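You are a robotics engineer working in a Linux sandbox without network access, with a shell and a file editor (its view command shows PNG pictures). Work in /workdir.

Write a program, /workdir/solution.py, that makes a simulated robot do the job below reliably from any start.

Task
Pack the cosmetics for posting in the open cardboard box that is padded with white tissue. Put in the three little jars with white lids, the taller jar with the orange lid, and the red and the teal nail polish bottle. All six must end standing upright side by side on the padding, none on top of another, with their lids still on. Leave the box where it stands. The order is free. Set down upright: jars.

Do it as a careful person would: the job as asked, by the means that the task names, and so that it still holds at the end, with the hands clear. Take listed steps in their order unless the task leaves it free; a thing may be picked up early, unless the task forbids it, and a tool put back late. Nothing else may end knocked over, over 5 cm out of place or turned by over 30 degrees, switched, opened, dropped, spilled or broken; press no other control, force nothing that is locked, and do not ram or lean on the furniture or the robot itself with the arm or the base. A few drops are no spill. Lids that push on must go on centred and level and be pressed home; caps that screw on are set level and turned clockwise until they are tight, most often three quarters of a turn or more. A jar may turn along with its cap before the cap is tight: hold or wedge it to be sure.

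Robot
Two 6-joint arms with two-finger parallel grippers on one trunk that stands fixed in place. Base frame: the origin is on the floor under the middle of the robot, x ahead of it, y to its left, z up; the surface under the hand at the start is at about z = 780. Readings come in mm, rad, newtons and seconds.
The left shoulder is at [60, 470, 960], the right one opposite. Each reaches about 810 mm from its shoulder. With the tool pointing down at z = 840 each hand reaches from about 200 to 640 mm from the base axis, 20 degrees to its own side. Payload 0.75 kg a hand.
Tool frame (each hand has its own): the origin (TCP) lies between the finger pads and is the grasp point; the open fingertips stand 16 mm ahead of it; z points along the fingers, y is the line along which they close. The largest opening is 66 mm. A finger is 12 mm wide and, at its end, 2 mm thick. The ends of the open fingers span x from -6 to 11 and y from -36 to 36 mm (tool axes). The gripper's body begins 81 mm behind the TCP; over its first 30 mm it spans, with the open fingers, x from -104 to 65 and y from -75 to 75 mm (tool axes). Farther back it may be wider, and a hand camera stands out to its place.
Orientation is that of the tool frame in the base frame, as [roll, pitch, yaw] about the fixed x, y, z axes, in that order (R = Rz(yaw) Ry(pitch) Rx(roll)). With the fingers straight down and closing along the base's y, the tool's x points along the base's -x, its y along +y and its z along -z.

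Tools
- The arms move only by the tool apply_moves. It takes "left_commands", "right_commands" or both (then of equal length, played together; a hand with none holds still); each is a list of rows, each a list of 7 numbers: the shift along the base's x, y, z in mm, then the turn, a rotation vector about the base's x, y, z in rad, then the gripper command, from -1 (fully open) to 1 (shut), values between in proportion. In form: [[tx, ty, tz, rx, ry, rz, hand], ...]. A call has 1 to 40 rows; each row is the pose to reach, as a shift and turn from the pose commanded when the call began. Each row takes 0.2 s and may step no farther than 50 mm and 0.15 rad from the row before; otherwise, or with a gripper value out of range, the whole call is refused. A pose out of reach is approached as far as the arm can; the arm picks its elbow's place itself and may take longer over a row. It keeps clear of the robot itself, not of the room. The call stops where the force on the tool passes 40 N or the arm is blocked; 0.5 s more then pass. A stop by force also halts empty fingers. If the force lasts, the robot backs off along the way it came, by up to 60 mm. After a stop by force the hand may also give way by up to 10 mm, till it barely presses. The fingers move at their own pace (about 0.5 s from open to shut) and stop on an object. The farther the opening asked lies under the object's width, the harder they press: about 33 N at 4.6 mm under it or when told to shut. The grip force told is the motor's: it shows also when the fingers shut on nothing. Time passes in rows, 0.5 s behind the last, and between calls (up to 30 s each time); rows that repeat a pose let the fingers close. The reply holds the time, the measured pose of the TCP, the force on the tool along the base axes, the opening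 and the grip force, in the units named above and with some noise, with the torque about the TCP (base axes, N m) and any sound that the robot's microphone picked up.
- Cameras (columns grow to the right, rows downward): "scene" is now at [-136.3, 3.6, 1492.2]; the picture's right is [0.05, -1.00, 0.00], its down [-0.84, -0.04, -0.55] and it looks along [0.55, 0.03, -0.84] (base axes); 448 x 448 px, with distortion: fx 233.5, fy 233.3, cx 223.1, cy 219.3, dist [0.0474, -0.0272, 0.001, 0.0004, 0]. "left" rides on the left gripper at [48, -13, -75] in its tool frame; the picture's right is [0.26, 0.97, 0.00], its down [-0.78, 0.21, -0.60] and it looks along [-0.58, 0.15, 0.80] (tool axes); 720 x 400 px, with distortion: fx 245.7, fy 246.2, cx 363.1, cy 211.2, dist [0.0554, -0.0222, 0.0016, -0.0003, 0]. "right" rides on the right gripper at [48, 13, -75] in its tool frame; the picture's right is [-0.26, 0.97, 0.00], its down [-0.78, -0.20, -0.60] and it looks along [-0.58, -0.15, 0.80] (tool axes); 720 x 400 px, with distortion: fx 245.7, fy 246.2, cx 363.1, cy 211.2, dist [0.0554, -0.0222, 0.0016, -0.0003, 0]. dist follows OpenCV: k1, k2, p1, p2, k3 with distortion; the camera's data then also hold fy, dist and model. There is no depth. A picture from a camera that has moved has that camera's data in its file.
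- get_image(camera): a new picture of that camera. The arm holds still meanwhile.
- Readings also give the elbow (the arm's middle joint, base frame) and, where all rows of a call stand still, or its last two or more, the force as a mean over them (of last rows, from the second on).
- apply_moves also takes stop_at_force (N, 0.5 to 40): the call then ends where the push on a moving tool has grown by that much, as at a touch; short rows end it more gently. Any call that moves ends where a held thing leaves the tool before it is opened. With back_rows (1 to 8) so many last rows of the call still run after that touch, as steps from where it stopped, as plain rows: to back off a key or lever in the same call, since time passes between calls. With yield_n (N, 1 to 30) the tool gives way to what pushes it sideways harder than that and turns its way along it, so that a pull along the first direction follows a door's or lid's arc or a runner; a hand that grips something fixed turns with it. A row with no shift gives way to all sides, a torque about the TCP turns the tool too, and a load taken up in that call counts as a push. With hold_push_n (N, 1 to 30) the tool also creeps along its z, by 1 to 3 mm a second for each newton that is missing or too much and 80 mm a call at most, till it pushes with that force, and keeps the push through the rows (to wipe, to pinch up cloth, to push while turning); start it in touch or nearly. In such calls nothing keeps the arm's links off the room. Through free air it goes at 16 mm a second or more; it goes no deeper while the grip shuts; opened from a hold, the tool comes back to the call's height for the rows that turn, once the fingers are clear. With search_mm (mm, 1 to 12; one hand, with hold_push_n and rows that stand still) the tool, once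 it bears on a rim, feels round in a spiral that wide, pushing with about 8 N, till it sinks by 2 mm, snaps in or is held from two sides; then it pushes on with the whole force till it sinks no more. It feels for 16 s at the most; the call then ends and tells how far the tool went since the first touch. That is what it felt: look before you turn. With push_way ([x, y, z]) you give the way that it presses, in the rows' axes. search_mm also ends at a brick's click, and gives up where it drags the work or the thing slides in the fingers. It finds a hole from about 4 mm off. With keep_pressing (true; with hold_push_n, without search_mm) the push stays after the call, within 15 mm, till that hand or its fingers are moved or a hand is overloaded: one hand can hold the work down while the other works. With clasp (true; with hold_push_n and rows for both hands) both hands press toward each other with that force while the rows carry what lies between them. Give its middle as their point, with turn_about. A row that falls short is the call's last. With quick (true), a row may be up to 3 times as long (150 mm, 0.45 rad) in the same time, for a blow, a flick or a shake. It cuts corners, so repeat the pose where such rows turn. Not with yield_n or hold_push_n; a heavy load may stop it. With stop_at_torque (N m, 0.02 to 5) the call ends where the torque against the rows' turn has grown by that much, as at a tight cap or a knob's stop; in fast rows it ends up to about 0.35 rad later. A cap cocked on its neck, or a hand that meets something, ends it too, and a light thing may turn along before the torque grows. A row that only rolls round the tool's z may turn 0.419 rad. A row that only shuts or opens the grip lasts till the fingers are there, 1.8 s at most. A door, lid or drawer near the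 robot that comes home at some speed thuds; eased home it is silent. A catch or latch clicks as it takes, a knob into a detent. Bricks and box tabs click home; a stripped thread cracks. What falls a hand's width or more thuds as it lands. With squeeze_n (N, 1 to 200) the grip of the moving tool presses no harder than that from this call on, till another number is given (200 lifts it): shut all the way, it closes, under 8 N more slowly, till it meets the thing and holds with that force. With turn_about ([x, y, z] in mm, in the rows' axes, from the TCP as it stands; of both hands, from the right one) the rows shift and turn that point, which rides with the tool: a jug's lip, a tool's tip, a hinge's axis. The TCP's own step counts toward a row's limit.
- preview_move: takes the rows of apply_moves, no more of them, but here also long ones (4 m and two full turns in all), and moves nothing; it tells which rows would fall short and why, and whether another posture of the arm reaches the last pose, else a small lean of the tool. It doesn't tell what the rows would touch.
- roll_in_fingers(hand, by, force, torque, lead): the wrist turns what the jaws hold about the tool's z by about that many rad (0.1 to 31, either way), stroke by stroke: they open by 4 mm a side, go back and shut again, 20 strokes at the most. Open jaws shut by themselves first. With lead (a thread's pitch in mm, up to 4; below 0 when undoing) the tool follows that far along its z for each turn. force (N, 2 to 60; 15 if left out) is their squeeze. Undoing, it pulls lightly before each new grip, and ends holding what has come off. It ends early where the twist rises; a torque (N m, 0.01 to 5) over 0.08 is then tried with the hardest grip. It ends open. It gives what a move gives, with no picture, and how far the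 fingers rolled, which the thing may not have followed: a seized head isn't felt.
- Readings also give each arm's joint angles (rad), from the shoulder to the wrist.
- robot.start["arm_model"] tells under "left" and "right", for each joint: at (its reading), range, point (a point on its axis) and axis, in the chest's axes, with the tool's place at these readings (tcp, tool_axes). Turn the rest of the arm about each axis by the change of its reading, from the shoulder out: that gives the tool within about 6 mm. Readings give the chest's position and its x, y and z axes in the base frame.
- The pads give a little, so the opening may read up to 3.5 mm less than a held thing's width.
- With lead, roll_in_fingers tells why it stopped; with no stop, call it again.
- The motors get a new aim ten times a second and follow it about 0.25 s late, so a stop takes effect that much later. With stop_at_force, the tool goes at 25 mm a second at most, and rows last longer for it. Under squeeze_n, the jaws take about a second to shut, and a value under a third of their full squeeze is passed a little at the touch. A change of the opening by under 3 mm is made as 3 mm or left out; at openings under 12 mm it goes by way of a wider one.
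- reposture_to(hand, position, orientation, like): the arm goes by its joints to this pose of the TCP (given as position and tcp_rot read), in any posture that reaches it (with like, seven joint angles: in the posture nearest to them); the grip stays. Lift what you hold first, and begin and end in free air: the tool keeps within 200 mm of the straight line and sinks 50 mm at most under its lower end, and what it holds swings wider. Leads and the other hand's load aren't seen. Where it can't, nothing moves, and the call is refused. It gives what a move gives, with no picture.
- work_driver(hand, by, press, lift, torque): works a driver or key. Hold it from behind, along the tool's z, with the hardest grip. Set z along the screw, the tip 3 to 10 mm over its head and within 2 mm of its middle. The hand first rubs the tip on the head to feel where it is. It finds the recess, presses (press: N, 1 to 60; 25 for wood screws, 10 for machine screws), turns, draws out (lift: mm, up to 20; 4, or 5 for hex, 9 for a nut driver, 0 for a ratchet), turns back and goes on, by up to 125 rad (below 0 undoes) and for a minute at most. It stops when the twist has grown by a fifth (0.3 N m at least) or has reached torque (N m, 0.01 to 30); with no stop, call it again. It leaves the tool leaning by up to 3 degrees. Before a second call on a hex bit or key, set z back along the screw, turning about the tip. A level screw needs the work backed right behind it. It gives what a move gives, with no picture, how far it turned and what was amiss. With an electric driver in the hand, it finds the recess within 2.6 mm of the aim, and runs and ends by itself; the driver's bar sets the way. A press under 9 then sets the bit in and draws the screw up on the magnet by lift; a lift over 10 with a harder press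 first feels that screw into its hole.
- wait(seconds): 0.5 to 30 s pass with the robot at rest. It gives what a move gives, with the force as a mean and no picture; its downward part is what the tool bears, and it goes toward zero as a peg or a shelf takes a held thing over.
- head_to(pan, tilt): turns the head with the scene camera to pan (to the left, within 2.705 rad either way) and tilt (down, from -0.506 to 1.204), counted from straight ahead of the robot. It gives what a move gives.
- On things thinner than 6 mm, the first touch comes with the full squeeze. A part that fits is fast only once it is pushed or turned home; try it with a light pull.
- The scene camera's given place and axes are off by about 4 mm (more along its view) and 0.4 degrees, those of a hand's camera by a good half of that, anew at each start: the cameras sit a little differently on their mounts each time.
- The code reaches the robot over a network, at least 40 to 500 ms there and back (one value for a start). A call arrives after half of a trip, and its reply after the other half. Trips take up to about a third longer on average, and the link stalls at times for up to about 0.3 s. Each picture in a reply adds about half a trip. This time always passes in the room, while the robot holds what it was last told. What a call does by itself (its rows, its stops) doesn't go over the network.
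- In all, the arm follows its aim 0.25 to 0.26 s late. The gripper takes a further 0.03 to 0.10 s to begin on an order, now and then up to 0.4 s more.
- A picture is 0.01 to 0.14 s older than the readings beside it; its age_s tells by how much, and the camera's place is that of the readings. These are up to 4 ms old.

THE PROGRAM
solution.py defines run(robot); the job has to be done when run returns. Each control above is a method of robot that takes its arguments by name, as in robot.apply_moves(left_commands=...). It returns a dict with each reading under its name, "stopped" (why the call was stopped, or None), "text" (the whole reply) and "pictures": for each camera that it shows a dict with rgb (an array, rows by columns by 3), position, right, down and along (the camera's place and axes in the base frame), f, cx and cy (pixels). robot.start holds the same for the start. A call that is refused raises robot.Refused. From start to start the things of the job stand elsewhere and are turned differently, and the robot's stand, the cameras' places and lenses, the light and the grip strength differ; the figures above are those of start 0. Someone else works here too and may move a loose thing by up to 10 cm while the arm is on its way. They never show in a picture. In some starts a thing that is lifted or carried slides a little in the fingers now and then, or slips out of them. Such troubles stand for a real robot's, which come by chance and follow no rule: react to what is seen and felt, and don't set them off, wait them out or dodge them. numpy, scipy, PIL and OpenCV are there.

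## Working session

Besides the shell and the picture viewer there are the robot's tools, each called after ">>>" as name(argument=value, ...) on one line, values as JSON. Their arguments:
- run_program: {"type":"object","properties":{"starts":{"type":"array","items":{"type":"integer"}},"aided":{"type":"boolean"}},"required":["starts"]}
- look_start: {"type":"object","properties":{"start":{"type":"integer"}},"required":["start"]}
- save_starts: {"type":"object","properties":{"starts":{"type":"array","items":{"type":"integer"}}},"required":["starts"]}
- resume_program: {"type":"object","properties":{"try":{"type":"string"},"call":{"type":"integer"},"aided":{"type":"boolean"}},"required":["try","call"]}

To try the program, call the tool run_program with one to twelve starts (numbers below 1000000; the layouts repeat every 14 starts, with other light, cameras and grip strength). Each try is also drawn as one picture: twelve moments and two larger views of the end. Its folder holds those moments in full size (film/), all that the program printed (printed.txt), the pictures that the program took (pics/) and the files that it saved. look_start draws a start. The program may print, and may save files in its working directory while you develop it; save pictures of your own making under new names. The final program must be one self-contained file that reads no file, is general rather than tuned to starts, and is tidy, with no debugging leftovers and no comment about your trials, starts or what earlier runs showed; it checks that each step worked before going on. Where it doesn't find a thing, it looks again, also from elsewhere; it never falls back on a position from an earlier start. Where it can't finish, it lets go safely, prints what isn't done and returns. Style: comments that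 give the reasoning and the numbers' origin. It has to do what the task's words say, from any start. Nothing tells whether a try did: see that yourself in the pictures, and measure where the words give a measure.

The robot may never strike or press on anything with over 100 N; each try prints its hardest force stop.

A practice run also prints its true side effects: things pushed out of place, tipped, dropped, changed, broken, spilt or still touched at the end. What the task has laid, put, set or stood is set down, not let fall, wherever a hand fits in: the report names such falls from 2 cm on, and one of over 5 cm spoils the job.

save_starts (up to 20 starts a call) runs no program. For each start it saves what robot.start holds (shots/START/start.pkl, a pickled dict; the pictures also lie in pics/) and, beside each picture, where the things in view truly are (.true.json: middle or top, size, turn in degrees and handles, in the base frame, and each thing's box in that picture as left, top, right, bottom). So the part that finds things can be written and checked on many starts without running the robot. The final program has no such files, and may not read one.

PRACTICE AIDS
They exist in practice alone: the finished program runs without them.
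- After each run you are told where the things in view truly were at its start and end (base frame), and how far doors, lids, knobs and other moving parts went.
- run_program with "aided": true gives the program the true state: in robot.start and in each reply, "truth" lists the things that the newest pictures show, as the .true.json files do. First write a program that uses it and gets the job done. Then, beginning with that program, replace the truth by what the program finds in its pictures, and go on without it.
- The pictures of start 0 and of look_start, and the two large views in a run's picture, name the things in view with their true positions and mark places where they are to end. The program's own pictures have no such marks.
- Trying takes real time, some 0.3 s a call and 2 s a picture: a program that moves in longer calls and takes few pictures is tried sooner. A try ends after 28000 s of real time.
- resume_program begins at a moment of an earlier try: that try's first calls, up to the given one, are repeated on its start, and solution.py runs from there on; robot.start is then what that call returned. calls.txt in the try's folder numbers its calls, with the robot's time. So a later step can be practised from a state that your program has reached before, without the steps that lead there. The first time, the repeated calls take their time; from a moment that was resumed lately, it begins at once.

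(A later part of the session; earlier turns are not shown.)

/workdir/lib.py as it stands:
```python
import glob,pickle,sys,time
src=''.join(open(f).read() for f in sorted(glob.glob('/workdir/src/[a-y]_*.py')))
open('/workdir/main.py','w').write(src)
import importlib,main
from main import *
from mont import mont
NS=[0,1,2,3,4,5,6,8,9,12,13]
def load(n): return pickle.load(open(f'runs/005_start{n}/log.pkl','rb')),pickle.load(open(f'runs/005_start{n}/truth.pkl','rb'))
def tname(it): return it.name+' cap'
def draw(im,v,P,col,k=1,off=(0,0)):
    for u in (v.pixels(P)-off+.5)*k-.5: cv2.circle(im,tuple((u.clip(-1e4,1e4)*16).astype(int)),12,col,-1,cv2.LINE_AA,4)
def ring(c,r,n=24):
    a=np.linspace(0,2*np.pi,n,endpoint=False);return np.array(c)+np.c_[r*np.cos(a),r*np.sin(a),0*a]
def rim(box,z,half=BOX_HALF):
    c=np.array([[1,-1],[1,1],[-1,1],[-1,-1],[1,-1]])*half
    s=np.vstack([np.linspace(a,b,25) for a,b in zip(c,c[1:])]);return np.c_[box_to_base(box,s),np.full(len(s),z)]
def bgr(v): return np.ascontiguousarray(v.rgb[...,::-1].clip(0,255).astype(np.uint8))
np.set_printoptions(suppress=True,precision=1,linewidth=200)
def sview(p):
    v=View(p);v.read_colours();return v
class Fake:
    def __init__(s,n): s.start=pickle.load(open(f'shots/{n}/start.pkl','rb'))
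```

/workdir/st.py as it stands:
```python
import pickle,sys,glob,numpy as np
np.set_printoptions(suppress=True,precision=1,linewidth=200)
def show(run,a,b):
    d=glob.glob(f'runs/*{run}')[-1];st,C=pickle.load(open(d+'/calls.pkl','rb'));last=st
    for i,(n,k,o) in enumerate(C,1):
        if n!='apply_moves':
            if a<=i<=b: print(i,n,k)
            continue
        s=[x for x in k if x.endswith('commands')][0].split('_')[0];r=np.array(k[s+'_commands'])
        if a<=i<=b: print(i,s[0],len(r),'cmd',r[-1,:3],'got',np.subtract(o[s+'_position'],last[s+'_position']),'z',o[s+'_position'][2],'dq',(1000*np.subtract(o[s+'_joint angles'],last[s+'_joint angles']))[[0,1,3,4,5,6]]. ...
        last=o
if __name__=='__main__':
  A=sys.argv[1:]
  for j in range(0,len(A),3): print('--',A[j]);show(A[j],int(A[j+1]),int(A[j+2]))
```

```bash
cd /workdir && cat fr.py fr2.py; python - <<'E'
import pickle
st,C=pickle.load(open('runs/008_start1/calls.pkl','rb'))
for k,v in C[30][2].items(): print(k, v if k!='pictures' else None)
print(st['arm_model']['left'])
E
```

```text
import numpy as np,pickle,glob
from scipy.spatial.transform import Rotation as Rot
class Kin:
    def __init__(s,m):
        k=[0,1,3,4,5,6]
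        s.at=np.array(m['at'])[k];s.pt=np.array(m['point'])[k]+[0,0,960];s.ax=np.array(m['axis'])[k];s.ax/=np.linalg.norm(s.ax,axis=1)[:,None]
        s.p=np.array(m['tcp'])+[0,0,960];s.R=Rot.from_matrix(np.array(m['tool_axes']).T).as_matrix()
    def fk(s,q):
        R=np.eye(3);t=np.zeros(3);ax=[];pt=[]
        for a,c,d in zip(s.ax,s.pt,q-s.at):
            ax.append(R@a);pt.append(R@c+t);Q=Rot.from_rotvec(a*d).as_matrix();t=t+R@(c-Q@c);R=R@Q
        p=R@s.p+t
        return p,R@s.R,np.r_[np.cross(ax,p-np.array(pt)).T,np.array(ax).T]
    def ik(s,p,R,q):
        for i in range(20):
            a,B,J=s.fk(q);e=np.r_[p-a,Rot.from_matrix(R@B.T).as_rotvec()];q=q+np.linalg.solve(J,e)
            if np.abs(e).max()<1e-6:break
        return q
if __name__=='__main__':
  for d in sorted(glob.glob('runs/005_start*')):
    n=int(d.split('start')[1]);st=pickle.load(open(f'shots/{n}/start.pkl','rb'));M=pickle.load(open(d+'/moves.pkl','rb'))
    for side in ['left','right']:
        K=Kin(st['arm_model'][side]);rows=[]
        for s,p0,R0,p1,R1,o in M:
            if s!=side:continue
            q=np.array(o[s+'_joint angles'])[[0,1,3,4,5,6]]
            qc=K.ik(p1,R1,q);qr=K.ik(np.array(o[s+'_position']),Rot.from_euler('xyz',o[s+'_tcp_rot']).as_matrix(),q)
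            f=min(1,25/max(np.linalg.norm(p1-p0),1));qb=K.ik(p1+(p0-p1)*f,Rot.from_rotvec(f*Rot.from_matrix(R0@R1.T).as_rotvec()).as_matrix()@R1,q)
            rows.append(np.r_[qc-qr,qc-qb])
        r=np.array(rows)*1000
        print(n,side[0],' | '.join(f"{np.median(r[r[:,6+j]>12,j]) if (r[:,6+j]>12).any() else np.nan:5.1f} {np.median(r[r[:,6+j]<-12,j]) if (r[:,6+j]<-12).any() else np.nan:5.1f} s{np.std(r[r[:,6+j]>12,j]):.1f}" for j in range(6)))
from lib import *
from fr import Kin
R_=[]
for d in sorted(glob.glob('runs/00[78]_start*')):
    st,C=pickle.load(open(d+'/calls.pkl','rb'));n=int(d.split('start')[1])
    for s in('left','right'):
        K=Kin(st['arm_model'][s]);rd=lambda o:(np.array(o[s+'_position']),Rotation.from_euler('xyz',o[s+'_tcp_rot']).as_matrix())
        p,R=rd(st);q0=np.array(st[s+'_joint angles'])[[0,1,3,4,5,6]]
        for i,(nm,k,o) in enumerate(C,1):
            if nm!='apply_moves' or s+'_commands' not in k: continue
            r=np.array(k[s+'_commands']);p=p+r[-1,:3];R=turn(r[-1,3:6])@R
            if o['stopped']: break
            q=np.array(o[s+'_joint angles'])[[0,1,3,4,5,6]];a,B,J=K.fk(q);pr,Rr=rd(o)
            qr=K.ik(pr,Rr,q);qc=K.ik(p,R,q)
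            tau=J.T@np.r_[np.array(o[s+'_contact_force'])/1000,o[s+'_ft_torque']]
            R_.append(dict(n=n,s=s,i=i,rows=len(r),q=q,dq=q-q0,lag=qc-qr,fk=pr-a,fkr=turn_vector(Rr@B.T),tau=tau,rad=np.linalg.norm((pr-200*Rr[:,2]-SHOULDER[s])[:2]),z=pr[2],J=J));q0=q
pickle.dump(R_,open('pics/fr.pkl','wb'))
stopped None
text clock: 67.2
left_position: [360.1, 20.4, 894.6]
left_tcp_rot: [3.103, -0.096, 1.785]
left_contact_force: [-15.1, 25.7, -3.5]
left_ft_torque: [-0.17, -0.27, -0.07]
left_gripper_width: 36.7
left_gripper_force: 32.9
left_joint angles: [1.009, 0.803, 0.0, 0.874, -0.07, 1.541, -0.346]
left_elbow: [196.9, 252.0, 1124.7]
right_position: [303.6, -379.1, 1061.3]
right_tcp_rot: [-3.128, -0.002, -3.101]
right_contact_force: [-10.1, -2.4, -8.9]
right_ft_torque: [0.07, -0.44, 0.0]
right_gripper_width: 66.1
right_gripper_force: 0.1
right_joint angles: [0.367, -0.323, 0.0, 1.901, -0.012, 1.571, 0.326]
right_elbow: [23.8, -484.0, 1263.0]
left joints allow a turn about the tool's z of: [2.618, -3.316]
chest position: [-0.0, 0.1, 960.0]
chest axes: [[1.0, 0.0, 0.0], [0.0, 1.0, 0.0], [0.0, 0.0, 1.0]]
head pan, tilt: [0.0, 0.949]
clock 67.2
left_position [360.1, 20.4, 894.6]
left_tcp_rot [3.103, -0.096, 1.785]
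left_contact_force [-15.1, 25.7, -3.5]
left_ft_torque [-0.17, -0.27, -0.07]
left_gripper_width 36.7
left_gripper_force 32.9
left_joint angles [1.009, 0.803, 0.0, 0.874, -0.07, 1.541, -0.346]
left_elbow [196.9, 252.0, 1124.7]
right_position [303.6, -379.1, 1061.3]
right_tcp_rot [-3.128, -0.002, -3.101]
right_contact_force [-10.1, -2.4, -8.9]
right_ft_torque [0.07, -0.44, 0.0]
right_gripper_width 66.1
right_gripper_force 0.1
right_joint angles [0.367, -0.323, 0.0, 1.901, -0.012, 1.571, 0.326]
right_elbow [23.8, -484.0, 1263.0]
left joints allow a turn about the tool's z of [2.618, -3.316]
chest position [-0.0, 0.1, 960.0]
chest axes [[1.0, 0.0, 0.0], [0.0, 1.0, 0.0], [0.0, 0.0, 1.0]]
head pan, tilt [0.0, 0.949]
truth [{'name': 'eye cream jar', 'centre': [350.0, 190.0, 798.0], 'size': [42.0, 42.0, 36.0], 'yaw': -90.0, 'tilt': 0, 'foot_top_z': [780.0, 816.0]}, {'name': 'tissue box', 'top': [315.0, -2.0, 783.0], 'size': [222.0, 108.0], 'yaw': -169.0}, {'name': 'brow wax jar', 'centre': [260.0, 190.0, 793.0], 'size': [39.0, 39.0, 26.0], 'yaw': -90.0, 'tilt': 0, 'foot_top_z': [780.0, 806.0]}, {'name': 'lip balm jar', 'centre': [362.0, 28.0, 883.0], 'size': [37.0, 37.0, 22.0], 'yaw': -90.0, 'tilt': 0, 'foot_top_z': [872.0, 894.0]}, {'name': 'red nail polish bottle', 'centre': [350.0, -170.0, 809.0], 'size': [31.0, 31.0, 58.0], 'yaw': -90.0, 'tilt': 0, 'foot_top_z': [780.0, 838.0]}, {'name': 'teal nail polish bottle', 'centre': [260.0, -170.0, 809.0], 'size': [31.0, 31.0, 58.0], 'yaw': -90.0, 'tilt': 0, 'foot_top_z': [780.0, 838.0]}, {'name': 'night cream jar', 'centre': [300.0, -250.0, 822.0], 'size': [45.0, 45.0, 85.0], 'yaw': -90.0, 'tilt': 0, 'foot_top_z': [780.0, 865.0]}, {'name': 'lip balm cap', 'centre': [362.0, 28.0, 891.0], 'size': [38.0, 38.0, 14.0], 'yaw': -90.0, 'tilt':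 0, 'foot_top_z': [884.0, 898.0]}, {'name': 'tissue box', 'centre': [315.0, -2.0, 816.0], 'size': [232.0, 118.0, 72.0], 'yaw': -169.0, 'tilt': 0, 'foot_top_z': [780.0, 852.0]}, {'name': 'nail tip stand', 'centre': [510.0, -5.0, 797.0], 'size': [55.0, 40.0, 35.0], 'yaw': -90.0, 'tilt': 0, 'foot_top_z': [780.0, 815.0]}, {'name': 'eye cream cap', 'centre': [350.0, 190.0, 813.0], 'size': [44.0, 44.0, 14.0], 'yaw': -90.0, 'tilt': 0, 'foot_top_z': [806.0, 820.0]}, {'name': 'sponge', 'centre': [525.0, 90.0, 796.0], 'corners': [[572.0, 116.0, 783.0], [483.0, 124.0, 783.0], [478.0, 64.0, 783.0], [567.0, 56.0, 797.0]], 'top_z': 812.0}, {'name': 'red nail polish cap', 'centre': [350.0, -170.0, 836.0], 'size': [18.0, 18.0, 32.0], 'yaw': -90.0, 'tilt': 0, 'foot_top_z': [820.0, 852.0]}, {'name': 'nail tip stand', 'centre': [510.0, -85.0, 797.0], 'size': [55.0, 40.0, 35.0], 'yaw': -90.0, 'tilt': 0, 'foot_top_z': [780.0, 815.0]}, {'name': 'brow wax cap', 'centre': [260.0, 190.0, 803.0], 'size': [40.0, 40.0, 14.0], 'yaw': -90.0, 'tilt': 0, 'foot_top_z': [796.0, 810.0]}, {'name': 'teal nail polish cap', 'centre': [260.0, -170.0, 836.0], 'size': [18.0, 18.0, 32.0], 'yaw': -90.0, 'tilt': 0, 'foot_top_z': [820.0, 852.0]}]
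pictures None
{'at': [0.88139, 0.16755, 0.0, 1.31807, 0.00227, 1.66976, 0.87947], 'range': [[-3.05433, 3.05433], [-1.81514, 1.22173], [0.0, 0.0], [0.03491, 3.10669], [-3.05433, 3.05433], [-1.8326, 2.19911], [-3.05433, 3.05433]], 'point': [[60.0, 470.0, -48.0], [60.0, 470.0, 0.0], [60.0, 470.0, 0.0], [129.2, 386.1, 285.9], [255.9, 232.3, 302.9], [319.3, 155.4, 311.4], [318.2, 156.4, 206.6]], 'axis': [[0.0, 0.0, -1.0], [0.7716, 0.6361, 0.0], [0.0, 0.0, 0.0], [0.7716, 0.6361, 0.0], [-0.6338, 0.7688, -0.0851], [0.7718, 0.6359, -0.0023], [0.0106, -0.0092, 0.9999]], 'slides': [False, False, False, False, False, False, False], 'tcp': [317.3, 157.3, 111.7], 'tool_axes': [[-1.0, 0.0012, 0.0098], [0.0013, 1.0, 0.0092], [-0.0098, 0.0092, -0.9999]]}
```

```bash
cd /workdir && cat > fr4.py <<'E'
import pickle,numpy as np
np.set_printoptions(suppress=True,precision=1,linewidth=220)
R=pickle.load(open('pics/fr.pkl','rb'))
X=[r for r in R if r['n']==1 and r['s']=='left' and 19<=r['i']<=76]
for r in X:
    print(r['i'],r['rows'],'rad %3d'%r['rad'],'dq',(r['dq']*1000).round().astype(int),'lag',(r['lag']*1000).round().astype(int),'tau',r['tau'].round(2)*1)
# stiffness by differences
for j in range(6):
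    a=[];b=[]
    for r0,r1 in zip(R,R[1:]):
        if (r0['n'],r0['s'])==(r1['n'],r1['s']) and abs(r1['dq']).max()<0.06:
            a.append(r1['lag'][j]-r0['lag'][j]);b.append(r1['tau'][j]-r0['tau'][j])
    a=np.array(a);b=np.array(b);k=a@b/(a@a);print(j,'kp',round(k,1),'res',np.std(b-k*a).round(3),'sd',b.std().round(3),'corr',np.corrcoef(a,b)[0,1].round(3),len(a))
E
python fr4.py
```

```text
19 18 rad 330 dq [ 372  354  103  -34 -378 -983] lag [ 16  21  -7 -23 -22  15] tau [-0.5  0.8  3.9 -0.   2.5  0.1]
20 4 rad 331 dq [  12  154  109  -19 -267   19] lag [ 15  28   1 -32 -23  35] tau [-0.3 -2.3 -2.5 -0.2 -0.2  0. ]
22 1 rad 336 dq [  5  38 -11  -5 -13  13] lag [ 14  23 -12 -35 -26  40] tau [-0.6  1.2  5.3  0.   3.1  0.1]
23 1 rad 336 dq [  0  23   9 -12 -50  17] lag [  8  23   5 -29 -23  35] tau [-0.3 -2.1 -2.2 -0.1 -0.2  0.1]
24 1 rad 336 dq [  0  30   9   2 -28   0] lag [  7  22   6 -24 -23  29] tau [ 0.1 -2.3 -2.7 -0.2 -0.4 -0. ]
25 1 rad 335 dq [  0  21   8   1 -32   0] lag [  6  25   3 -24 -23  30] tau [ 0.2 -2.7 -2.9 -0.1 -0.5 -0. ]
26 1 rad 336 dq [  0  14   2   0 -12   2] lag [  6  22   2 -26 -21  32] tau [ 0.1 -1.8 -1.4 -0.   0.  -0. ]
28 3 rad 336 dq [-3  1  0  4 -2 -2] lag [  9  21   2 -30 -19  33] tau [-0.1 -2.  -0.9 -0.1  0.3  0. ]
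29 1 rad 335 dq [  0 -26  -5   2  37  -2] lag [  8 -10 -14 -28 -11  26] tau [-0.3  3.8  3.2 -0.1  0.2 -0. ]
30 4 rad 338 dq [   0 -183  -98   12  281  -22] lag [ 10 -20  -8 -20  -8  16] tau [ 0.1  3.2  2.7  0.2 -0.2 -0. ]
31 11 rad 555 dq [  227   721 -1175    24   459   186] lag [ 11   9 -21 -21   0  15] tau [-0.8  3.5  7.6 -0.2  5.6 -0. ]
33 1 rad 555 dq [  7   7  20   0 -21  20] lag [ 10 -32   6 -19 -13  14] tau [ 0.4 -2.9 -7.1 -0.  -5.3 -0. ]
34 1 rad 553 dq [ -2  -9  15   4 -10   1] lag [  5 -38   1 -20  -7  11] tau [ 0.9 -2.2 -7.8  0.  -6.4 -0. ]
35 1 rad 553 dq [ 0 -5 -7  0 10  0] lag [ 11 -39 -13 -23  -2   7] tau [-0.4  4.3  2.5 -0.  -0.1 -0. ]
36 1 rad 551 dq [  2   0  46  -7 -45   0] lag [  9 -12  -8 -19  -6   7] tau [-0.1 -2.6 -5.8 -0.1 -4.1 -0. ]
37 1 rad 550 dq [  0   0  12   0 -32   0] lag [  2   3 -11 -13  -2   8] tau [ 0.5 -2.8 -4.2 -0.1 -2.4  0. ]
38 1 rad 550 dq [ 0  0  3  1 14  0] lag [ 10 -12 -24 -19  13   7] tau [-0.3  0.5 -1.3 -0.3 -1.7 -0. ]
39 3 rad 550 dq [0 0 0 2 6 0] lag [ 10 -12 -23 -21   5   8] tau [ 0.3 -0.3 -2.7 -0.1 -2.6  0. ]
40 1 rad 550 dq [  0 -14 -29   0  28  -1] lag [  3 -34 -22 -17   2   8] tau [ 1.   2.8  0.4  0.4 -1.1  0. ]
41 1 rad 549 dq [ -2 -11   5   4   8   0] lag [  4 -33  -5 -19   3   7] tau [ 0.5 -1.8 -7.1  0.  -6.2 -0. ]
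42 3 rad 548 dq [0 0 0 0 0 0] lag [  4 -32  -8 -18   4   7] tau [ 0.3 -2.2 -7.5  0.  -6.4 -0. ]
44 2 rad 550 dq [  0  -7 -94   0 101   0] lag [  4 -33 -19 -18   3   3] tau [ 0.6  4.4  2.8  0.4  0.1 -0. ]
45 11 rad 372 dq [ -52 -644  995   64 -300  790] lag [ -3 -11   1   0  -7   5] tau [ 0.2  0.1 -5.3 -0.  -3.3 -0.1]
46 4 rad 367 dq [ -23  135  150   46 -284  -42] lag [  0  30 -17  -2   3   0] tau [ 0.3 -2.  -2.5  0.1 -0.4  0. ]
48 1 rad 373 dq [ -5  33 -20   3  -7  -8] lag [  3  28 -32 -10   1   2] tau [ 0.4  1.1  5.2 -0.1  3.2 -0. ]
49 1 rad 374 dq [  3  23   6  -5 -35  -6] lag [  9  30 -14 -10   1   6] tau [-0.4 -2.1 -2.2 -0.  -0.2 -0. ]
50 1 rad 373 dq [  4  17  14   0 -30   0] lag [  5  33 -16  -3   2   8] tau [-0.  -2.5 -2.5  0.  -0.3 -0.1]
51 1 rad 374 dq [ -6  30   0   5 -24  -3] lag [  1  31 -13  -5  -3   9] tau [ 0.4 -2.3 -2.3  0.1 -0.2 -0. ]
52 1 rad 373 dq [  6   9   5   0 -21  10] lag [  2  31 -14  -8   2   2] tau [-0.5 -2.5 -2.9 -0.1 -0.5 -0. ]
53 1 rad 373 dq [-11   7   3   2  -4 -14] lag [  3  29 -15 -10   3   6] tau [ 0.5 -1.6 -0.7  0.2  0.  -0. ]
55 3 rad 373 dq [0 0 0 0 0 0] lag [  3  28 -16 -10   5   6] tau [ 0.5 -1.   1.1  0.3  0.8  0.1]
56 1 rad 374 dq [  0 -14  -8  -2  37   0] lag [  3 -10 -29  -8  10   8] tau [ 0.   3.4  2.7  0.1 -0.   0.1]
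57 4 rad 376 dq [   0 -175 -102  -10  271   23] lag [  4  -9 -21  -9   3   5] tau [-0.2  3.5  2.8 -0.1 -0.2  0. ]
58 11 rad 543 dq [ 194  559 -912  -86  352 -651] lag [  7  22 -38 -22  10  -1] tau [-0.6  3.7  7.6  0.1  5.1  0. ]
60 1 rad 545 dq [  9  10  -7 -23  -3   4] lag [  7  10  -3 -22  -9  13] tau [ 0.2 -2.9 -2.3  0.1 -0.5 -0. ]
61 1 rad 543 dq [  0   0  36  -3 -41  15] lag [  1 -18   2 -16 -12  11] tau [ 0.7 -2.2 -5.6 -0.1 -3.8 -0.1]
62 1 rad 541 dq [ -2   0  33   3 -40   4] lag [  2  15  -7 -16  -3   3] tau [ 0.5 -3.5 -3.1 -0.1 -0.8  0. ]
63 1 rad 542 dq [  2  17   9   2 -19  -2] lag [  7  16 -10 -16  -1  -1] tau [-0.6 -3.2 -2.8 -0.4 -0.7 -0. ]
64 1 rad 542 dq [ -2   9  19   0 -30  -5] lag [  2  19 -16 -18   1   3] tau [ 0.  -3.1 -2.8 -0.2 -0.8  0. ]
65 1 rad 543 dq [  0  18   6   0 -21   0] lag [  9  19 -14 -21   0  10] tau [ 0.2 -3.5 -2.8 -0.1 -0.6 -0. ]
66 1 rad 543 dq [  2  17   5  -5 -20   5] lag [  9  13  -7 -19  -7  13] tau [-0.2 -3.6 -3.3 -0.2 -0.9 -0. ]
67 1 rad 542 dq [  0   9  21   5 -35   0] lag [  8  16 -11 -19  -3  15] tau [ 0.1 -3.2 -2.9 -0.2 -0.8 -0. ]
68 1 rad 543 dq [-2 12 -4 -2 -2  5] lag [  2  13 -24 -21  -4  11] tau [ 0.4  2.3  6.3  0.4  4.5 -0. ]
69 1 rad 543 dq [ -2   2   6  -3 -14   2] lag [  4  14  -8 -18  -4   5] tau [ 0.6 -3.4 -3.1 -0.  -0.9  0. ]
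70 1 rad 542 dq [  2   2   8   0 -11  -3] lag [ 10  19 -14 -13   1   3] tau [-0.9 -5.8 -5.2 -0.5 -1.5 -0. ]
71 1 rad 541 dq [ 0  0  0  2 -1 -7] lag [ 11  30 -34 -12   3   9] tau [-1.3 -1.3  3.6 -0.5  4.2 -0. ]
72 1 rad 542 dq [ 0  3 -7  0  7  7] lag [ 10  36 -32 -10   5   9] tau [-1.7 -1.8  5.2 -0.3  5.2 -0.1]
73 1 rad 542 dq [ 0  2 -1  0  0  0] lag [  2   9 -10 -19   3   7] tau [ 0.7 -6.8 -8.   0.2 -3.5  0. ]
74 3 rad 542 dq [ 2  0  5 -4  0  0] lag [  2   8 -14 -16   3   8] tau [ 0.3 -3.2 -4.1  0.1 -1.9  0. ]
75 1 rad 543 dq [-2 -4 -9  2 26  0] lag [  1 -30 -26 -11   4   4] tau [ 0.3  4.6  2.9  0.1  0.  -0. ]
76 4 rad 543 dq [  -2  -91 -108    5  180  -16] lag [  3 -26 -31 -13   7   6] tau [-0.   4.1  2.7  0.   0.1 -0. ]
0 kp -103.9 res 0.601 sd 0.721 corr -0.553 1453
1 kp -100.9 res 2.786 sd 3.142 corr -0.462 1453
2 kp -375.1 res 3.031 sd 4.598 corr -0.752 1453
3 kp -3.1 res 0.244 sd 0.244 corr -0.057 1453
4 kp 62.8 res 2.54 sd 2.573 corr 0.16 1453
5 kp -1.3 res 0.057 sd 0.057 corr -0.12 1453
```

```bash
cd /workdir && cat > fr5.py <<'E'
import pickle,numpy as np
np.set_printoptions(suppress=True,precision=1,linewidth=220)
R=pickle.load(open('pics/fr.pkl','rb'))
# reversal events: joint moved >=4 mrad one way in a short call, later >=4 mrad the other way in a short call, with little travel between
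for j in range(6):
    ev=[]
    for n,s in sorted({(r['n'],r['s']) for r in R}):
        X=[r for r in R if (r['n'],r['s'])==(n,s)];edge=None;stale=False
        for r in X:
            big=abs(r['dq']).max()>0.12
            if big: edge=None;stale=True;continue
            if stale: stale=False;continue
            d=r['dq'][j]
            if abs(d)>=0.004:
                if edge and edge[0]!=np.sign(d): ev.append((n,s=='left',r['rad'],np.sign(d),1000*np.sign(d)*(r['lag'][j]-edge[1])))
                edge=(np.sign(d),r['lag'][j])
    ev=np.array(ev)
    print('joint',j,len(ev))
    for lo,hi in((0,330),(330,400),(400,480),(480,530),(530,600)):
        m=(ev[:,2]>lo)&(ev[:,2]<=hi)
        print('   rad',lo,hi,[(int((m&(ev[:,3]==g)).sum()),np.percentile(ev[m&(ev[:,3]==g),4],[10,50,90]).round().tolist()) for g in(1,-1) if (m&(ev[:,3]==g)).any()])
    print('   per start',[(n,[round(np.median(ev[(ev[:,0]==n)&(ev[:,1]==l),4])) for l in(1,0) if ((ev[:,0]==n)&(ev[:,1]==l)).any()]) for n in range(11) if (ev[:,0]==n).any()])
E
python fr5.py
```

```text
joint 0 141
   rad 0 330 [(11, [2.0, 4.0, 6.0]), (11, [0.0, 3.0, 8.0])]
   rad 330 400 [(10, [2.0, 5.0, 6.0]), (12, [2.0, 4.0, 5.0])]
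   rad 400 480 [(15, [1.0, 3.0, 5.0]), (12, [0.0, 4.0, 8.0])]
   rad 480 530 [(20, [3.0, 3.0, 7.0]), (18, [3.0, 4.0, 6.0])]
   rad 530 600 [(13, [2.0, 4.0, 7.0]), (19, [3.0, 4.0, 6.0])]
   per start [(0, [7, 4]), (1, [4, 5]), (2, [7, 5]), (3, [3, 2]), (4, [4, 4]), (5, [3, 5]), (6, [4]), (7, [4, 4]), (8, [3, 6]), (9, [3, 5]), (10, [5, 4])]
joint 1 111
   rad 0 330 [(1, [40.0, 40.0, 40.0]), (14, [29.0, 36.0, 39.0])]
   rad 330 400 [(1, [38.0, 38.0, 38.0]), (29, [32.0, 39.0, 43.0])]
   rad 400 480 [(3, [14.0, 40.0, 45.0]), (26, [13.0, 39.0, 44.0])]
   rad 480 530 [(8, [22.0, 40.0, 50.0]), (12, [-8.0, 38.0, 47.0])]
   rad 530 600 [(5, [25.0, 36.0, 48.0]), (12, [27.0, 47.0, 55.0])]
   per start [(0, [33, 39]), (1, [41, 39]), (2, [39, 38]), (3, [35, 45]), (4, [35, -3]), (5, [35, 36]), (6, [40, 39]), (7, [38, 36]), (8, [43, 43]), (9, [40, 39]), (10, [40, 39])]
joint 2 262
   rad 0 330 [(5, [9.0, 11.0, 14.0]), (14, [5.0, 12.0, 18.0])]
   rad 330 400 [(7, [10.0, 14.0, 16.0]), (28, [6.0, 13.0, 17.0])]
   rad 400 480 [(13, [4.0, 13.0, 19.0]), (38, [7.0, 12.0, 20.0])]
   rad 480 530 [(16, [10.0, 14.0, 18.0]), (34, [4.0, 10.0, 19.0])]
   rad 530 600 [(41, [1.0, 11.0, 24.0]), (66, [-3.0, 10.0, 19.0])]
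   per start [(0, [11, 10]), (1, [14, 15]), (2, [13, 11]), (3, [10, 7]), (4, [12, 15]), (5, [10, 9]), (6, [7, 8]), (7, [12, 13]), (8, [12, 14]), (9, [15, 10]), (10, [12, 14])]
joint 3 219
   rad 0 330 [(12, [-11.0, -5.0, 6.0]), (12, [-1.0, 5.0, 18.0])]
   rad 330 400 [(18, [-2.0, 1.0, 5.0]), (11, [-4.0, -1.0, 4.0])]
   rad 400 480 [(23, [-5.0, 1.0, 5.0]), (26, [-0.0, 3.0, 7.0])]
   rad 480 530 [(26, [-3.0, 1.0, 5.0]), (24, [0.0, 2.0, 5.0])]
   rad 530 600 [(33, [-5.0, 1.0, 5.0]), (34, [-7.0, -0.0, 3.0])]
   per start [(0, [3, -4]), (1, [0, 0]), (2, [2, 0]), (3, [0, 0]), (4, [1, -2]), (5, [2, 2]), (6, [-2, 4]), (7, [0, 3]), (8, [1, 3]), (9, [0, 3]), (10, [3, 5])]
joint 4 215
   rad 0 330 [(15, [-3.0, 4.0, 14.0]), (3, [3.0, 3.0, 5.0])]
   rad 330 400 [(29, [2.0, 8.0, 12.0]), (7, [2.0, 5.0, 15.0])]
   rad 400 480 [(35, [-3.0, 6.0, 13.0]), (7, [-6.0, 6.0, 14.0])]
   rad 480 530 [(28, [0.0, 7.0, 18.0]), (9, [5.0, 8.0, 10.0])]
   rad 530 600 [(52, [-4.0, 5.0, 15.0]), (30, [-1.0, 4.0, 14.0])]
   per start [(0, [11, 4]), (1, [4, 11]), (2, [5, 9]), (3, [6, 5]), (4, [9, 5]), (5, [7, 3]), (6, [2, 4]), (7, [6, 2]), (8, [5, 11]), (9, [6, 8]), (10, [5, 8])]
joint 5 272
   rad 0 330 [(13, [-5.0, 1.0, 16.0]), (14, [-13.0, -7.0, 7.0])]
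   rad 330 400 [(25, [-5.0, 2.0, 6.0]), (19, [-4.0, -0.0, 10.0])]
   rad 400 480 [(28, [-4.0, 1.0, 9.0]), (24, [-3.0, 1.0, 8.0])]
   rad 480 530 [(36, [-2.0, 4.0, 8.0]), (43, [-5.0, 2.0, 7.0])]
   rad 530 600 [(35, [-3.0, 2.0, 7.0]), (35, [-4.0, 2.0, 7.0])]
   per start [(0, [5, 3]), (1, [0, 2]), (2, [-1, -1]), (3, [0, 0]), (4, [0, 1]), (5, [4, 3]), (6, [1, 0]), (7, [-3, 1]), (8, [0, 1]), (9, [3, 4]), (10, [5, 6])]
```

```bash
cd /workdir && grep -n -B6 -A3 STOPPED runs/008_start0/log.txt | cut -c1-200 | head -40; grep -n -B6 -A3 STOPPED runs/008_start4/log.txt | cut -c1-200| head -40; grep -c SURPRISE runs/008*/log.txt; grep -h "in hand" runs/008*/log.txt | awk '{print}' | cut -c1-90 | sort -t']' -k2 | awk 'NR<=70' | paste - - ; ls runs/008_start0 runs/008_start0/film
```

```text
85-[196] night cream [-22.3 -14.9 -44.8  23. ]
86-[196]    pick gap 124.63 roll 1.49
87-[200]    sight night cream [ 1.  -1.3  0.9] 1.00
88-[200]    top [ 0.4 -1.1  0.3]
89-[207]    at grasp [ -2.9   0.  -11.2] 0.89 pos err [-0.3 -0.5  0.7]
90-[208]    width 47.60
91:[210] STOPPED stopped in row 4 (right hand): the held thing left the tool; the commanded pose is now the measured one
92-[210] SURPRISE the right arm was stopped on its way
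93:[211] STOPPED stopped in row 1 (right hand): the held thing left the tool; the commanded pose is now the measured one
94-[211] Traceback (most recent call last):  File "solution.py", line 875, in run    try: _run(Recorder(robot))         ~~~~^^^^^^^^^^^^^^^^^  File "solution.py", line 855, in run    Job(robot).run() 
95-[211] END real 299 s, clock [246.2]
74-[159] teal nail polish [-28.3 -19.2  -7.   11.1]
75-[159]    pick gap 21.18 roll 29.32
76-[163]    sight teal nail polish [-0.4  3.7 -1.5] 0.98
77-[163]    top [-0.4  3.3 -1. ]
78-[172]    at grasp [  0.4   0.2 -13.2] 0.88 pos err [ 0.3 -0.4 -0.6]
79-[173]    width 16.90
80:[175] STOPPED stopped in row 5 (right hand): the held thing left the tool; the commanded pose is now the measured one
81-[175] SURPRISE the right arm was stopped on its way
82-[177] END real 251 s, clock [204.6]
runs/008_start0/log.txt:1
runs/008_start1/log.txt:0
runs/008_start10/log.txt:0
runs/008_start2/log.txt:0
runs/008_start4/log.txt:1
runs/008_start5/log.txt:0
runs/008_start6/log.txt:0
runs/008_start7/log.txt:0
runs/008_start8/log.txt:0
runs/008_start9/log.txt:0
[71]    in hand [ 0.1  0.1 -1.1] 0.93 width 38.80	[170]    in hand [ 0.1 -0.4  0.8] 1.00 width 16.80
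[72]    in hand [ 0.2 -0.3 -0.2] 0.83 width 38.40	[177]    in hand [ 0.3 -0.2  0.5] 1.00 width 16.30
[182]    in hand [ 0.3 -0.7  0.6] 1.00 width 16.70	[106]    in hand [ 0.4  0.4 -0.5] 0.87 width 42.70
[32]    in hand [ 0.4  0.4 -1. ] 0.93 width 36.80	[33]    in hand [ 0.4  1.  -1.2] 0.80 width 36.60
[106]    in hand [ 0.4  3.  -2. ] 0.94 width 42.20	[144]    in hand [ 0.5 -0.1 -1.2] 0.73 width 16.70
[33]    in hand [ 0.6  1.  -1.1] 0.61 width 36.90	[176]    in hand [ 0.6 -0.4 -1.3] 0.66 width 16.80
[180]    in hand [ 0.6 -1.1  1.1] 0.85 width 17.00	[89]    in hand [ 0.7  0.6 -1.6] 0.85 width 42.80
[72]    in hand [ 0.9  2.4 -2.2] 0.65 width 38.40	[129]    in hand [ 1.1 -1.1  1.4] 0.92 width 16.80
[89]    in hand [ 1.7  0.1 -2.3] 0.79 width 42.90	[72]    in hand [ 3.2  0.3 -4.4] 0.79 width 38.40
[128]    in hand [-0.   0.1  0.2] 0.94 width 16.80	[32]    in hand [-0.   0.3 -0.7] 0.93 width 36.70
[34]    in hand [-0.   0.5  0. ] 0.93 width 36.90	[198]    in hand [-0.   0.7  0.2] 0.97 width 47.60
[109]    in hand [-0.1  0.7  0.1] 0.77 width 42.00	[32]    in hand [-0.1  0.8 -0.6] 0.91 width 37.10
[210]    in hand [-0.1 -0.1 -0.2] 1.00 width 47.10	[144]    in hand [-0.1 -0.3  0.9] 0.88 width 16.80
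[146]    in hand [-0.1 -0.6  1.4] 0.94 width 16.60	[101]    in hand [-0.2  0.5  0.4] 0.83 width 42.20
[141]    in hand [-0.3  0.  -0.4] 0.97 width 16.80	[140]    in hand [-0.3  0.1  0.1] 0.87 width 16.80
[60]    in hand [-0.3  0.3 -0.6] 0.77 width 38.40	[68]    in hand [-0.3 -0.1  0.6] 0.97 width 38.40
[141]    in hand [-0.3 -2.8  0.2] 0.85 width 16.90	[131]    in hand [-0.4  0.6  1.9] 1.00 width 16.80
[208]    in hand [-0.4 -0.1  0.1] 1.00 width 47.80	[36]    in hand [-0.6  2.6  1.3] 0.90 width 34.30
[136]    in hand [-0.6 -0.5  1.5] 1.00 width 16.70	[185]    in hand [-0.6 -0.5 -0.1] 0.90 width 16.80
[32]    in hand [-0.6 -0.5 -0.1] 1.00 width 36.90	[70]    in hand [-0.7  0.5  0.6] 0.67 width 38.40
[103]    in hand [-0.7  0.9  0.4] 0.68 width 42.80	[223]    in hand [-0.7 -0.2  0.3] 0.97 width 47.60
[106]    in hand [-0.8  1.1  0.3] 0.68 width 42.50	[32]    in hand [-0.9  0.8  0.1] 0.77 width 36.70
[32]    in hand [-1.   0.6 -0.3] 0.58 width 36.70	[59]    in hand [-1.   0.9  0.9] 0.74 width 38.60
[163]    in hand [-1.2  0.3  1.1] 0.94 width 16.80	[188]    in hand [-1.4 -0.5 -0. ] 1.00 width 47.70
[94]    in hand [-1.6  0.9 -0.4] 0.90 width 42.60	[61]    in hand [-2.2 -0.5  2.2] 0.94 width 38.60
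[156]    in hand [-5.1 -2.3 -3.1] 0.53 width 16.90	[207]    in hand [0.2 0.1 0.5] 1.00 width 46.80
[68]    in hand [0.3 0.7 1.3] 0.81 width 38.50	[103]    in hand [0.4 0.5 0.4] 0.67 width 41.60
[199]    in hand [3.5 0.3 3. ] 0.22 width 47.20	
runs/008_start0:
calls.pkl
calls.txt
film
film.png
log.txt
pics
printed.txt
solution.py

runs/008_start0/film:
00_0s.png
01_13s.png
02_34s.png
03_57s.png
04_73s.png
05_89s.png
06_113s.png
07_134s.png
08_159s.png
09_187s.png
10_221s.png
11_246s.png
```

```bash
cd /workdir && python st.py 008_start0 206 211 008_start4 171 177; python - <<'E'
import pickle,glob,numpy as np
# follow the true state of each held item over the calls (truth is updated at pictures only)
for run in ['008_start0','008_start4']:
    st,C=pickle.load(open(f'runs/{run}/calls.pkl','rb'))
    print(run,[ (t['name'],t.get('centre'),t.get('tilt'),t.get('yaw')) for t in C[-1][2]['truth'] if 'night' in t['name'] or 'teal' in t['name']])
    for i in ((209,210) if run[-1]=='0' else (174,175)): print(C[i-1][2]['text'][:900].replace('\n',' | '))
E
cat runs/008_start0/printed.txt | tail -5
```

```text
-- 008_start0
206 r 1 cmd [-0.7 -0.5 -4. ] got [-0.9 -1.  -4. ] z 867.4 dq [  0   5  10   0 -15   0] F [2 1 7] w 65.8 dt 0.8 
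207 get_image {'camera': 'right'}
208 r 3 cmd [0. 0. 0.] got [ 0.5  0.5 -0.8] z 866.6 dq [  0   2   4   0 -13   2] F [-3 -4  4] w 47.6 dt 1.8 
209 r 1 cmd [ 4.4  4.2 26. ] got [ 0.4 -0.4  9.4] z 876.0 dq [  1 -18 -21 -15  54  18] F [  0  -1 -10] w 47.6 dt 0.9 
210 r 4 cmd [-2.5  0.1 85.9] got [-0.4  4.4 88.7] z 964.7 dq [   7 -153 -154  -16  297   21] F [ 1 -1 -1] w 0.0 dt 2.3 STOP
211 r 10 cmd [ -44.8 -184.4  100.1] got [-1.8 -3.9  0.2] z 964.9 dq [ -5 -13  14   3   2   5] F [-8 -8 -1] w 0.0 dt 1.0 STOP
-- 008_start4
171 r 1 cmd [-0.2  0.1 -2. ] got [ 0.1 -0.3 -1.6] z 835.5 dq [-2  2  2  1 -5  0] F [1 3 6] w 36.0 dt 0.8 
172 get_image {'camera': 'right'}
173 r 3 cmd [0. 0. 0.] got [0.7 1.5 3.4] z 838.9 dq [-2 -7  0  9 -2 -7] F [ 1  3 14] w 16.9 dt 1.8 
174 r 1 cmd [ 3.8  5.7 26.2] got [-2.1 -3.5  1.7] z 840.6 dq [ -1   0 -11  -2  40   2] F [ -2  -1 -11] w 16.9 dt 0.8 
175 r 5 cmd [ -0.6  -0.8 113.6] got [  3.7   4.3 110.9] z 951.5 dq [  -2 -161 -183  -36  341   59] F [-1 -1  0] w 0.0 dt 2.1 STOP
176 r 20 cmd [  36.4 -269.9  110.2] got [  36.3 -267.8  106.6] z 1058.1 dq [-569 -579  256 -217  307 1048] F [  2   0 -10] w 0.0 dt 4.6 
177 get_image {'camera': 'scene'}
008_start0 [('teal nail polish bottle', [356.0, 15.0, 812.0], 0, 165.0), ('night cream jar', [424.0, -159.0, 804.0], 89, -70.0), ('night cream cap', [461.0, -145.0, 804.0], 89, -70.0), ('teal nail polish cap', [356.0, 15.0, 839.0], 0, 165.0)]
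clock: 242.9 | left_position: [316.0, 376.6, 1071.5] | left_tcp_rot: [3.129, 0.018, -3.084] | left_contact_force: [11.2, -4.3, 4.6] | left_ft_torque: [-0.05, -0.24, -0.06] | left_gripper_width: 65.8 | left_gripper_force: 0.0 | left_joint angles: [0.365, -0.293, 0.0, 1.841, -0.019, 1.581, 0.421] | left_elbow: [32.1, 481.0, 1264.0] | right_position: [351.8, -201.5, 876.0] | right_tcp_rot: [3.112, 0.394, -2.417] | right_contact_force: [-0.5, -0.6, -10.1] | right_ft_torque: [0.17, -0.28, 0.01] | right_gripper_width: 47.6 | right_gripper_force: 32.9 | right_joint angles: [0.731, 0.101, 0.0, 2.166, 0.058, 0.483, -0.045] | right_elbow: [126.9, -410.0, 1253.1] | right joints allow a turn about the tool's z of: [3.142, -2.967] | chest position: [-0.1, 0.0, 960.2] | chest axes: [[1.0, 0.0, 0.0], [0.0, 1.0, 0.0], [0.0, 0.0, 1.0]] | head pan, tilt: [0.002, 0.948]
clock: 245.2 | left_position: [315.9, 376.4, 1071.4] | left_tcp_rot: [3.131, 0.018, -3.084] | left_contact_force: [-1.3, -0.8, -2.7] | left_ft_torque: [-0.04, -0.4, 0.01] | left_gripper_width: 65.8 | left_gripper_force: 0.1 | left_joint angles: [0.363, -0.293, 0.0, 1.841, -0.016, 1.581, 0.421] | left_elbow: [32.1, 481.0, 1264.0] | right_position: [351.4, -197.1, 964.7] | right_tcp_rot: [3.11, 0.401, -2.409] | right_contact_force: [1.3, -0.6, -1.1] | right_ft_torque: [0.07, 0.12, 0.01] | right_gripper_width: 0.0 | right_gripper_force: 22.0 | right_joint angles: [0.738, -0.052, 0.0, 2.012, 0.042, 0.78, -0.024] | right_elbow: [92.1, -440.0, 1262.9] | right joints allow a turn about the tool's z of: [2.967, -2.967] | chest position: [-0.1, 0.0, 960.2] | chest axes: [[1.0, 0.0, 0.0], [0.0, 1.0, 0.0], [0.0, 0.0, 1.0]] | head pan, tilt: [0.002, 0.948] | stopped in row 4 (right hand): the held thing left the tool; the commanded pose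 is 
008_start4 [('teal nail polish bottle', [263.0, -78.0, 796.0], 89, -89.0), ('night cream jar', [300.0, -200.0, 822.0], 0, -90.0), ('night cream cap', [300.0, -200.0, 862.0], 0, -90.0)]
clock: 197.9 | left_position: [306.2, 379.0, 1065.6] | left_tcp_rot: [3.092, -0.009, 3.108] | left_contact_force: [-0.2, -0.4, -9.8] | left_ft_torque: [-0.23, -0.34, -0.03] | left_gripper_width: 65.9 | left_gripper_force: 0.0 | left_joint angles: [0.387, -0.302, 0.0, 1.869, -0.044, 1.6, 0.353] | left_elbow: [29.9, 481.9, 1264.0] | right_position: [261.7, -114.6, 840.6] | right_tcp_rot: [3.112, 0.164, -1.522] | right_contact_force: [-2.0, -0.8, -11.2] | right_ft_torque: [0.2, -0.13, -0.07] | right_gripper_width: 16.9 | right_gripper_force: 20.7 | right_joint angles: [0.997, 0.323, 0.0, 1.925, 0.169, 0.785, -0.74] | right_elbow: [142.0, -342.9, 1225.9] | right joints allow a turn about the tool's z of: [3.665, -2.269] | chest position: [0.0, -0.0, 960.0] | chest axes: [[1.0, 0.0, 0.0], [0.0, 1.0, 0.0], [0.0, 0.0, 1.0]] | head pan, tilt: [-0.002, 0.948]
clock: 200.0 | left_position: [306.1, 378.8, 1065.7] | left_tcp_rot: [3.094, -0.01, 3.108] | left_contact_force: [-0.9, -0.5, -2.4] | left_ft_torque: [-0.05, -0.35, 0.05] | left_gripper_width: 65.9 | left_gripper_force: 0.1 | left_joint angles: [0.386, -0.302, 0.0, 1.869, -0.04, 1.6, 0.351] | left_elbow: [29.9, 481.9, 1264.0] | right_position: [265.4, -110.3, 951.5] | right_tcp_rot: [3.112, 0.164, -1.52] | right_contact_force: [-0.8, -1.2, 0.5] | right_ft_torque: [0.1, -0.17, 0.0] | right_gripper_width: 0.0 | right_gripper_force: 16.7 | right_joint angles: [0.995, 0.162, 0.0, 1.742, 0.133, 1.126, -0.681] | right_elbow: [118.1, -379.8, 1245.9] | right joints allow a turn about the tool's z of: [3.665, -2.269] | chest position: [0.0, -0.0,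 960.0] | chest axes: [[1.0, 0.0, 0.0], [0.0, 1.0, 0.0], [0.0, 0.0, 1.0]] | head pan, tilt: [-0.002, 0.948] | stopped in row 5 (right hand): the held thing left the tool; the commanded pose is no
    ~~~~~~~~~~~^^^^^^^^^^^^^^^^^^^^^^^^^^^^^^^^^^^^^^^^^^^^^
  File "solution.py", line 666, in travel
    raise Surprise('the %s arm was stopped on its way' % arm.side)
<run_path>.Surprise: the right arm was stopped on its way
```

View /workdir/runs/008_start0/film.png

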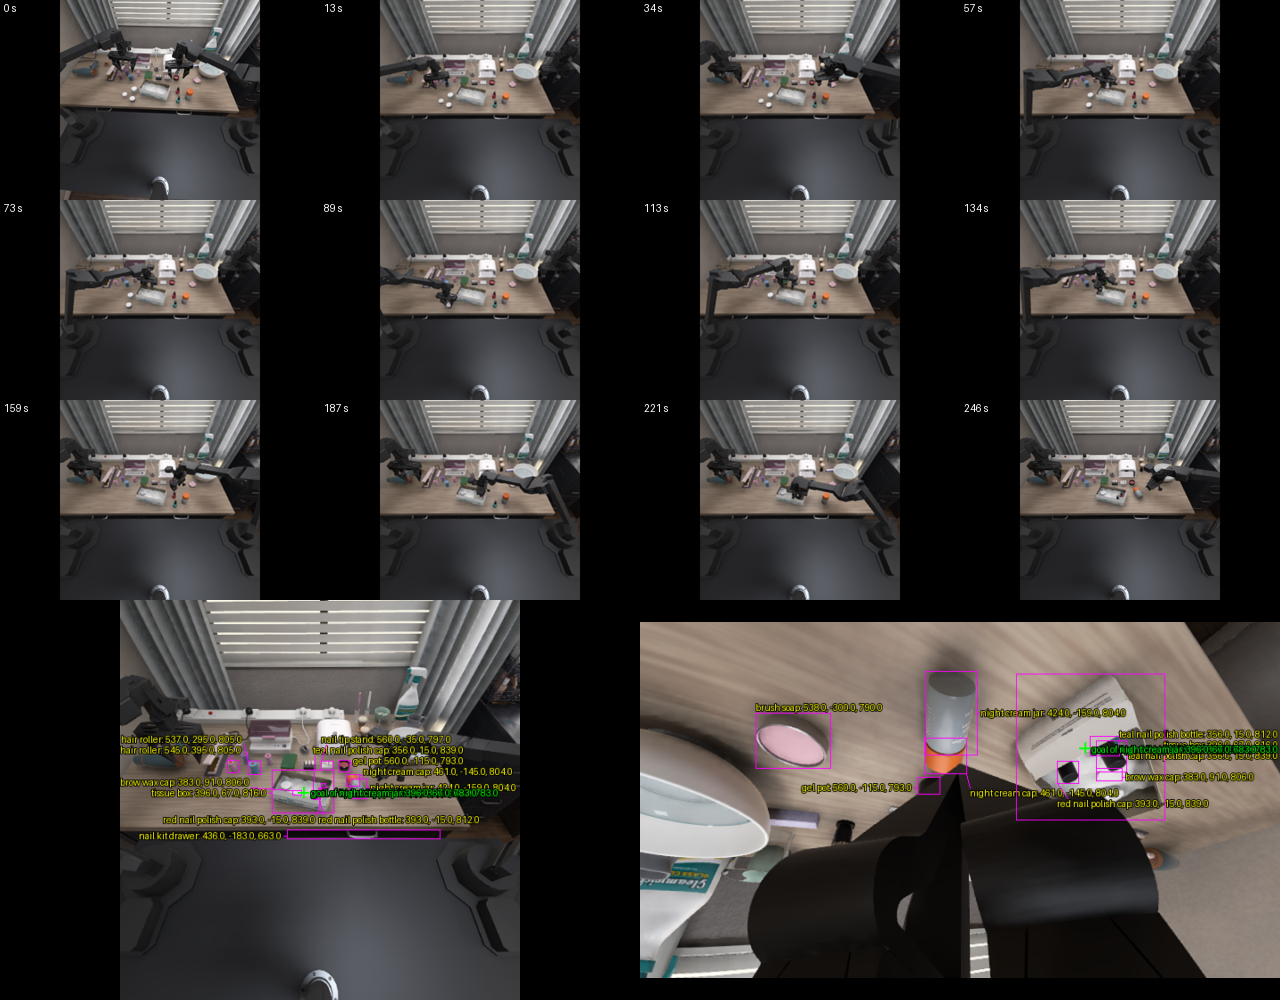

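```bash
cd /workdir && cat > held.py <<'E'
import pickle,glob,sys,numpy as np
from scipy.spatial.transform import Rotation as Rot
np.set_printoptions(suppress=True,precision=1,linewidth=200)
for d in sorted(glob.glob(f'runs/{sys.argv[1]}_start*')):
    st,C=pickle.load(open(d+'/calls.pkl','rb'));last=st;prev={};out=[]
    for i,(n,k,o) in enumerate(C,1):
        if n=='apply_moves': last=o
        if n=='get_image' and k['camera']!='scene':
            s=k['camera'];pic=o['pictures'][s];A=np.array([pic['right'],pic['down'],pic['along']]).T
            R=Rot.from_euler('xyz',last[s+'_tcp_rot']).as_matrix();m=R.T@(pic['position']-np.array(last[s+'_position']))
            for t in o['truth']:
                if t['name'].endswith('cap') and 'centre' in t:
                    rel=R.T@(np.array(t['centre'])-last[s+'_position'])
                    if np.linalg.norm(rel)<30:
                        if last[s+'_gripper_force']>5 and t['name'] in prev: out.append(f"{i} {t['name'][:4]} t{t['tilt']} {rel-prev[t['name']]} w{last[s+'_gripper_width']} f{last[s+'_gripper_force']:.0f}")
                        else: prev[t['name']]=rel
    print(d[5:],' | '.join(out))
E
python held.py 008
```

```text
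008_start0 32 lip  t2 [-0.9  5.1 -0.8] w36.8 f33 | 68 brow t0 [-0.3  1.4 -1. ] w38.4 f33 | 103 eye  t1 [ 0.9 -1.1  0.3] w41.6 f33 | 141 red  t2 [-0.5  1.   0.5] w16.8 f33 | 176 teal t2 [-0.9  2.7 -0.8] w16.8 f33
008_start1 32 lip  t0 [-0.9  1.7  0.3] w36.7 f33 | 59 brow t1 [3.3 0.8 1.1] w38.6 f33 | 94 eye  t0 [ 1.2 -1.4 -0.6] w42.6 f33 | 131 red  t1 [-1.1  1.3  1. ] w16.8 f33 | 170 teal t1 [-0.2 -0.1  0.2] w16.8 f32 | 198 nigh t3 [-0.9 -1.9 -0.1] w47.6 f33
008_start10 33 lip  t3 [ 3.8 -9.   2.7] w36.6 f33 | 61 brow t1 [-1.9 -4.   4.3] w38.6 f33 | 89 eye  t3 [-7.8  2.  -0.1] w42.9 f34 | 128 red  t1 [3.6 5.3 0.1] w16.8 f33 | 163 teal t2 [0.7 5.1 0.9] w16.8 f33 | 199 nigh t1 [ 7.9 -3.6 15.7] w47.2 f33
008_start2 32 lip  t1 [ 4.   2.  -1.6] w36.7 f25 | 70 brow t0 [ 1.8  1.  -0.5] w38.4 f26 | 101 eye  t0 [ 1.4  0.  -0.4] w42.2 f26 | 140 red  t1 [-6.6 -2.3  2.4] w16.8 f26 | 177 teal t1 [-2.6 -4.5 -0.7] w16.3 f27 | 207 nigh t1 [ 1.1 -1.1  0. ] w46.8 f26
008_start4 32 lip  t1 [ 2.5 -1.2 -3. ] w37.1 f21 | 68 brow t2 [ 3.  -2.9  1.9] w38.5 f21 | 103 eye  t1 [ 0.  -1.3 -1.1] w42.8 f21 | 141 red  t3 [ 0.3 -0.9  2.9] w16.9 f21
008_start5 34 lip  t2 [ 3.9 -5.8 -2.6] w36.9 f26 | 72 brow t0 [ 2.6 -1.9 -0.7] w38.4 f27 | 106 eye  t3 [ 6.4 -8.  -0.4] w42.7 f27 | 144 red  t2 [5.  6.8 1.1] w16.8 f27 | 180 teal t1 [5.7 0.3 2. ] w17.0 f27 | 208 nigh t0 [ 0.6 -2.   1. ] w47.8 f27
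008_start6 36 lip  t4 [5.6 9.5 0.4] w34.3 f24 | 72 brow t1 [-2.6  5.7 -2.4] w38.4 f24 | 106 eye  t2 [ 1.4  1.8 -6.1] w42.2 f24 | 136 red  t1 [-2.1 -0.4  0.7] w16.7 f25
008_start7 32 lip  t1 [ 0.3  0.5 -1.1] w36.9 f30 | 71 brow t1 [-1.1 -0.2  0.3] w38.8 f30 | 106 eye  t1 [-0.9  1.8  0.3] w42.5 f29 | 144 red  t1 [-0.5 -0.3  0.3] w16.7 f29 | 182 teal t1 [-0.3 -0.7 -0.1] w16.7 f30 | 210 nigh t1 [-0.9 -0.  -0.1] w47.1 f30
008_start8 33 lip  t3 [  1.8 -13.1   2.8] w36.9 f33 | 60 brow t4 [-12.1   6.9  -1.9] w38.4 f33 | 89 eye  t2 [-9.9 10.  -2.6] w42.8 f33 | 129 red  t1 [12.2 -0.2 -0.6] w16.8 f33 | 156 teal t1 [-8.7 -7.5 19.6] w16.9 f33 | 188 nigh t1 [2.5 0.5 0.1] w47.7 f33
008_start9 32 lip  t2 [ 3.1  0.  -1.5] w36.7 f33 | 72 brow t3 [ 4.5  0.9 -1.6] w38.4 f32 | 109 eye  t1 [-0.3 -0.9 -0.5] w42.0 f33 | 146 red  t1 [ 7.8  3.9 -0.1] w16.6 f33 | 185 teal t0 [-7.9 -4.7  1.1] w16.8 f33 | 223 nigh t2 [-5.2 -3.7  1.7] w47.6 f33
```

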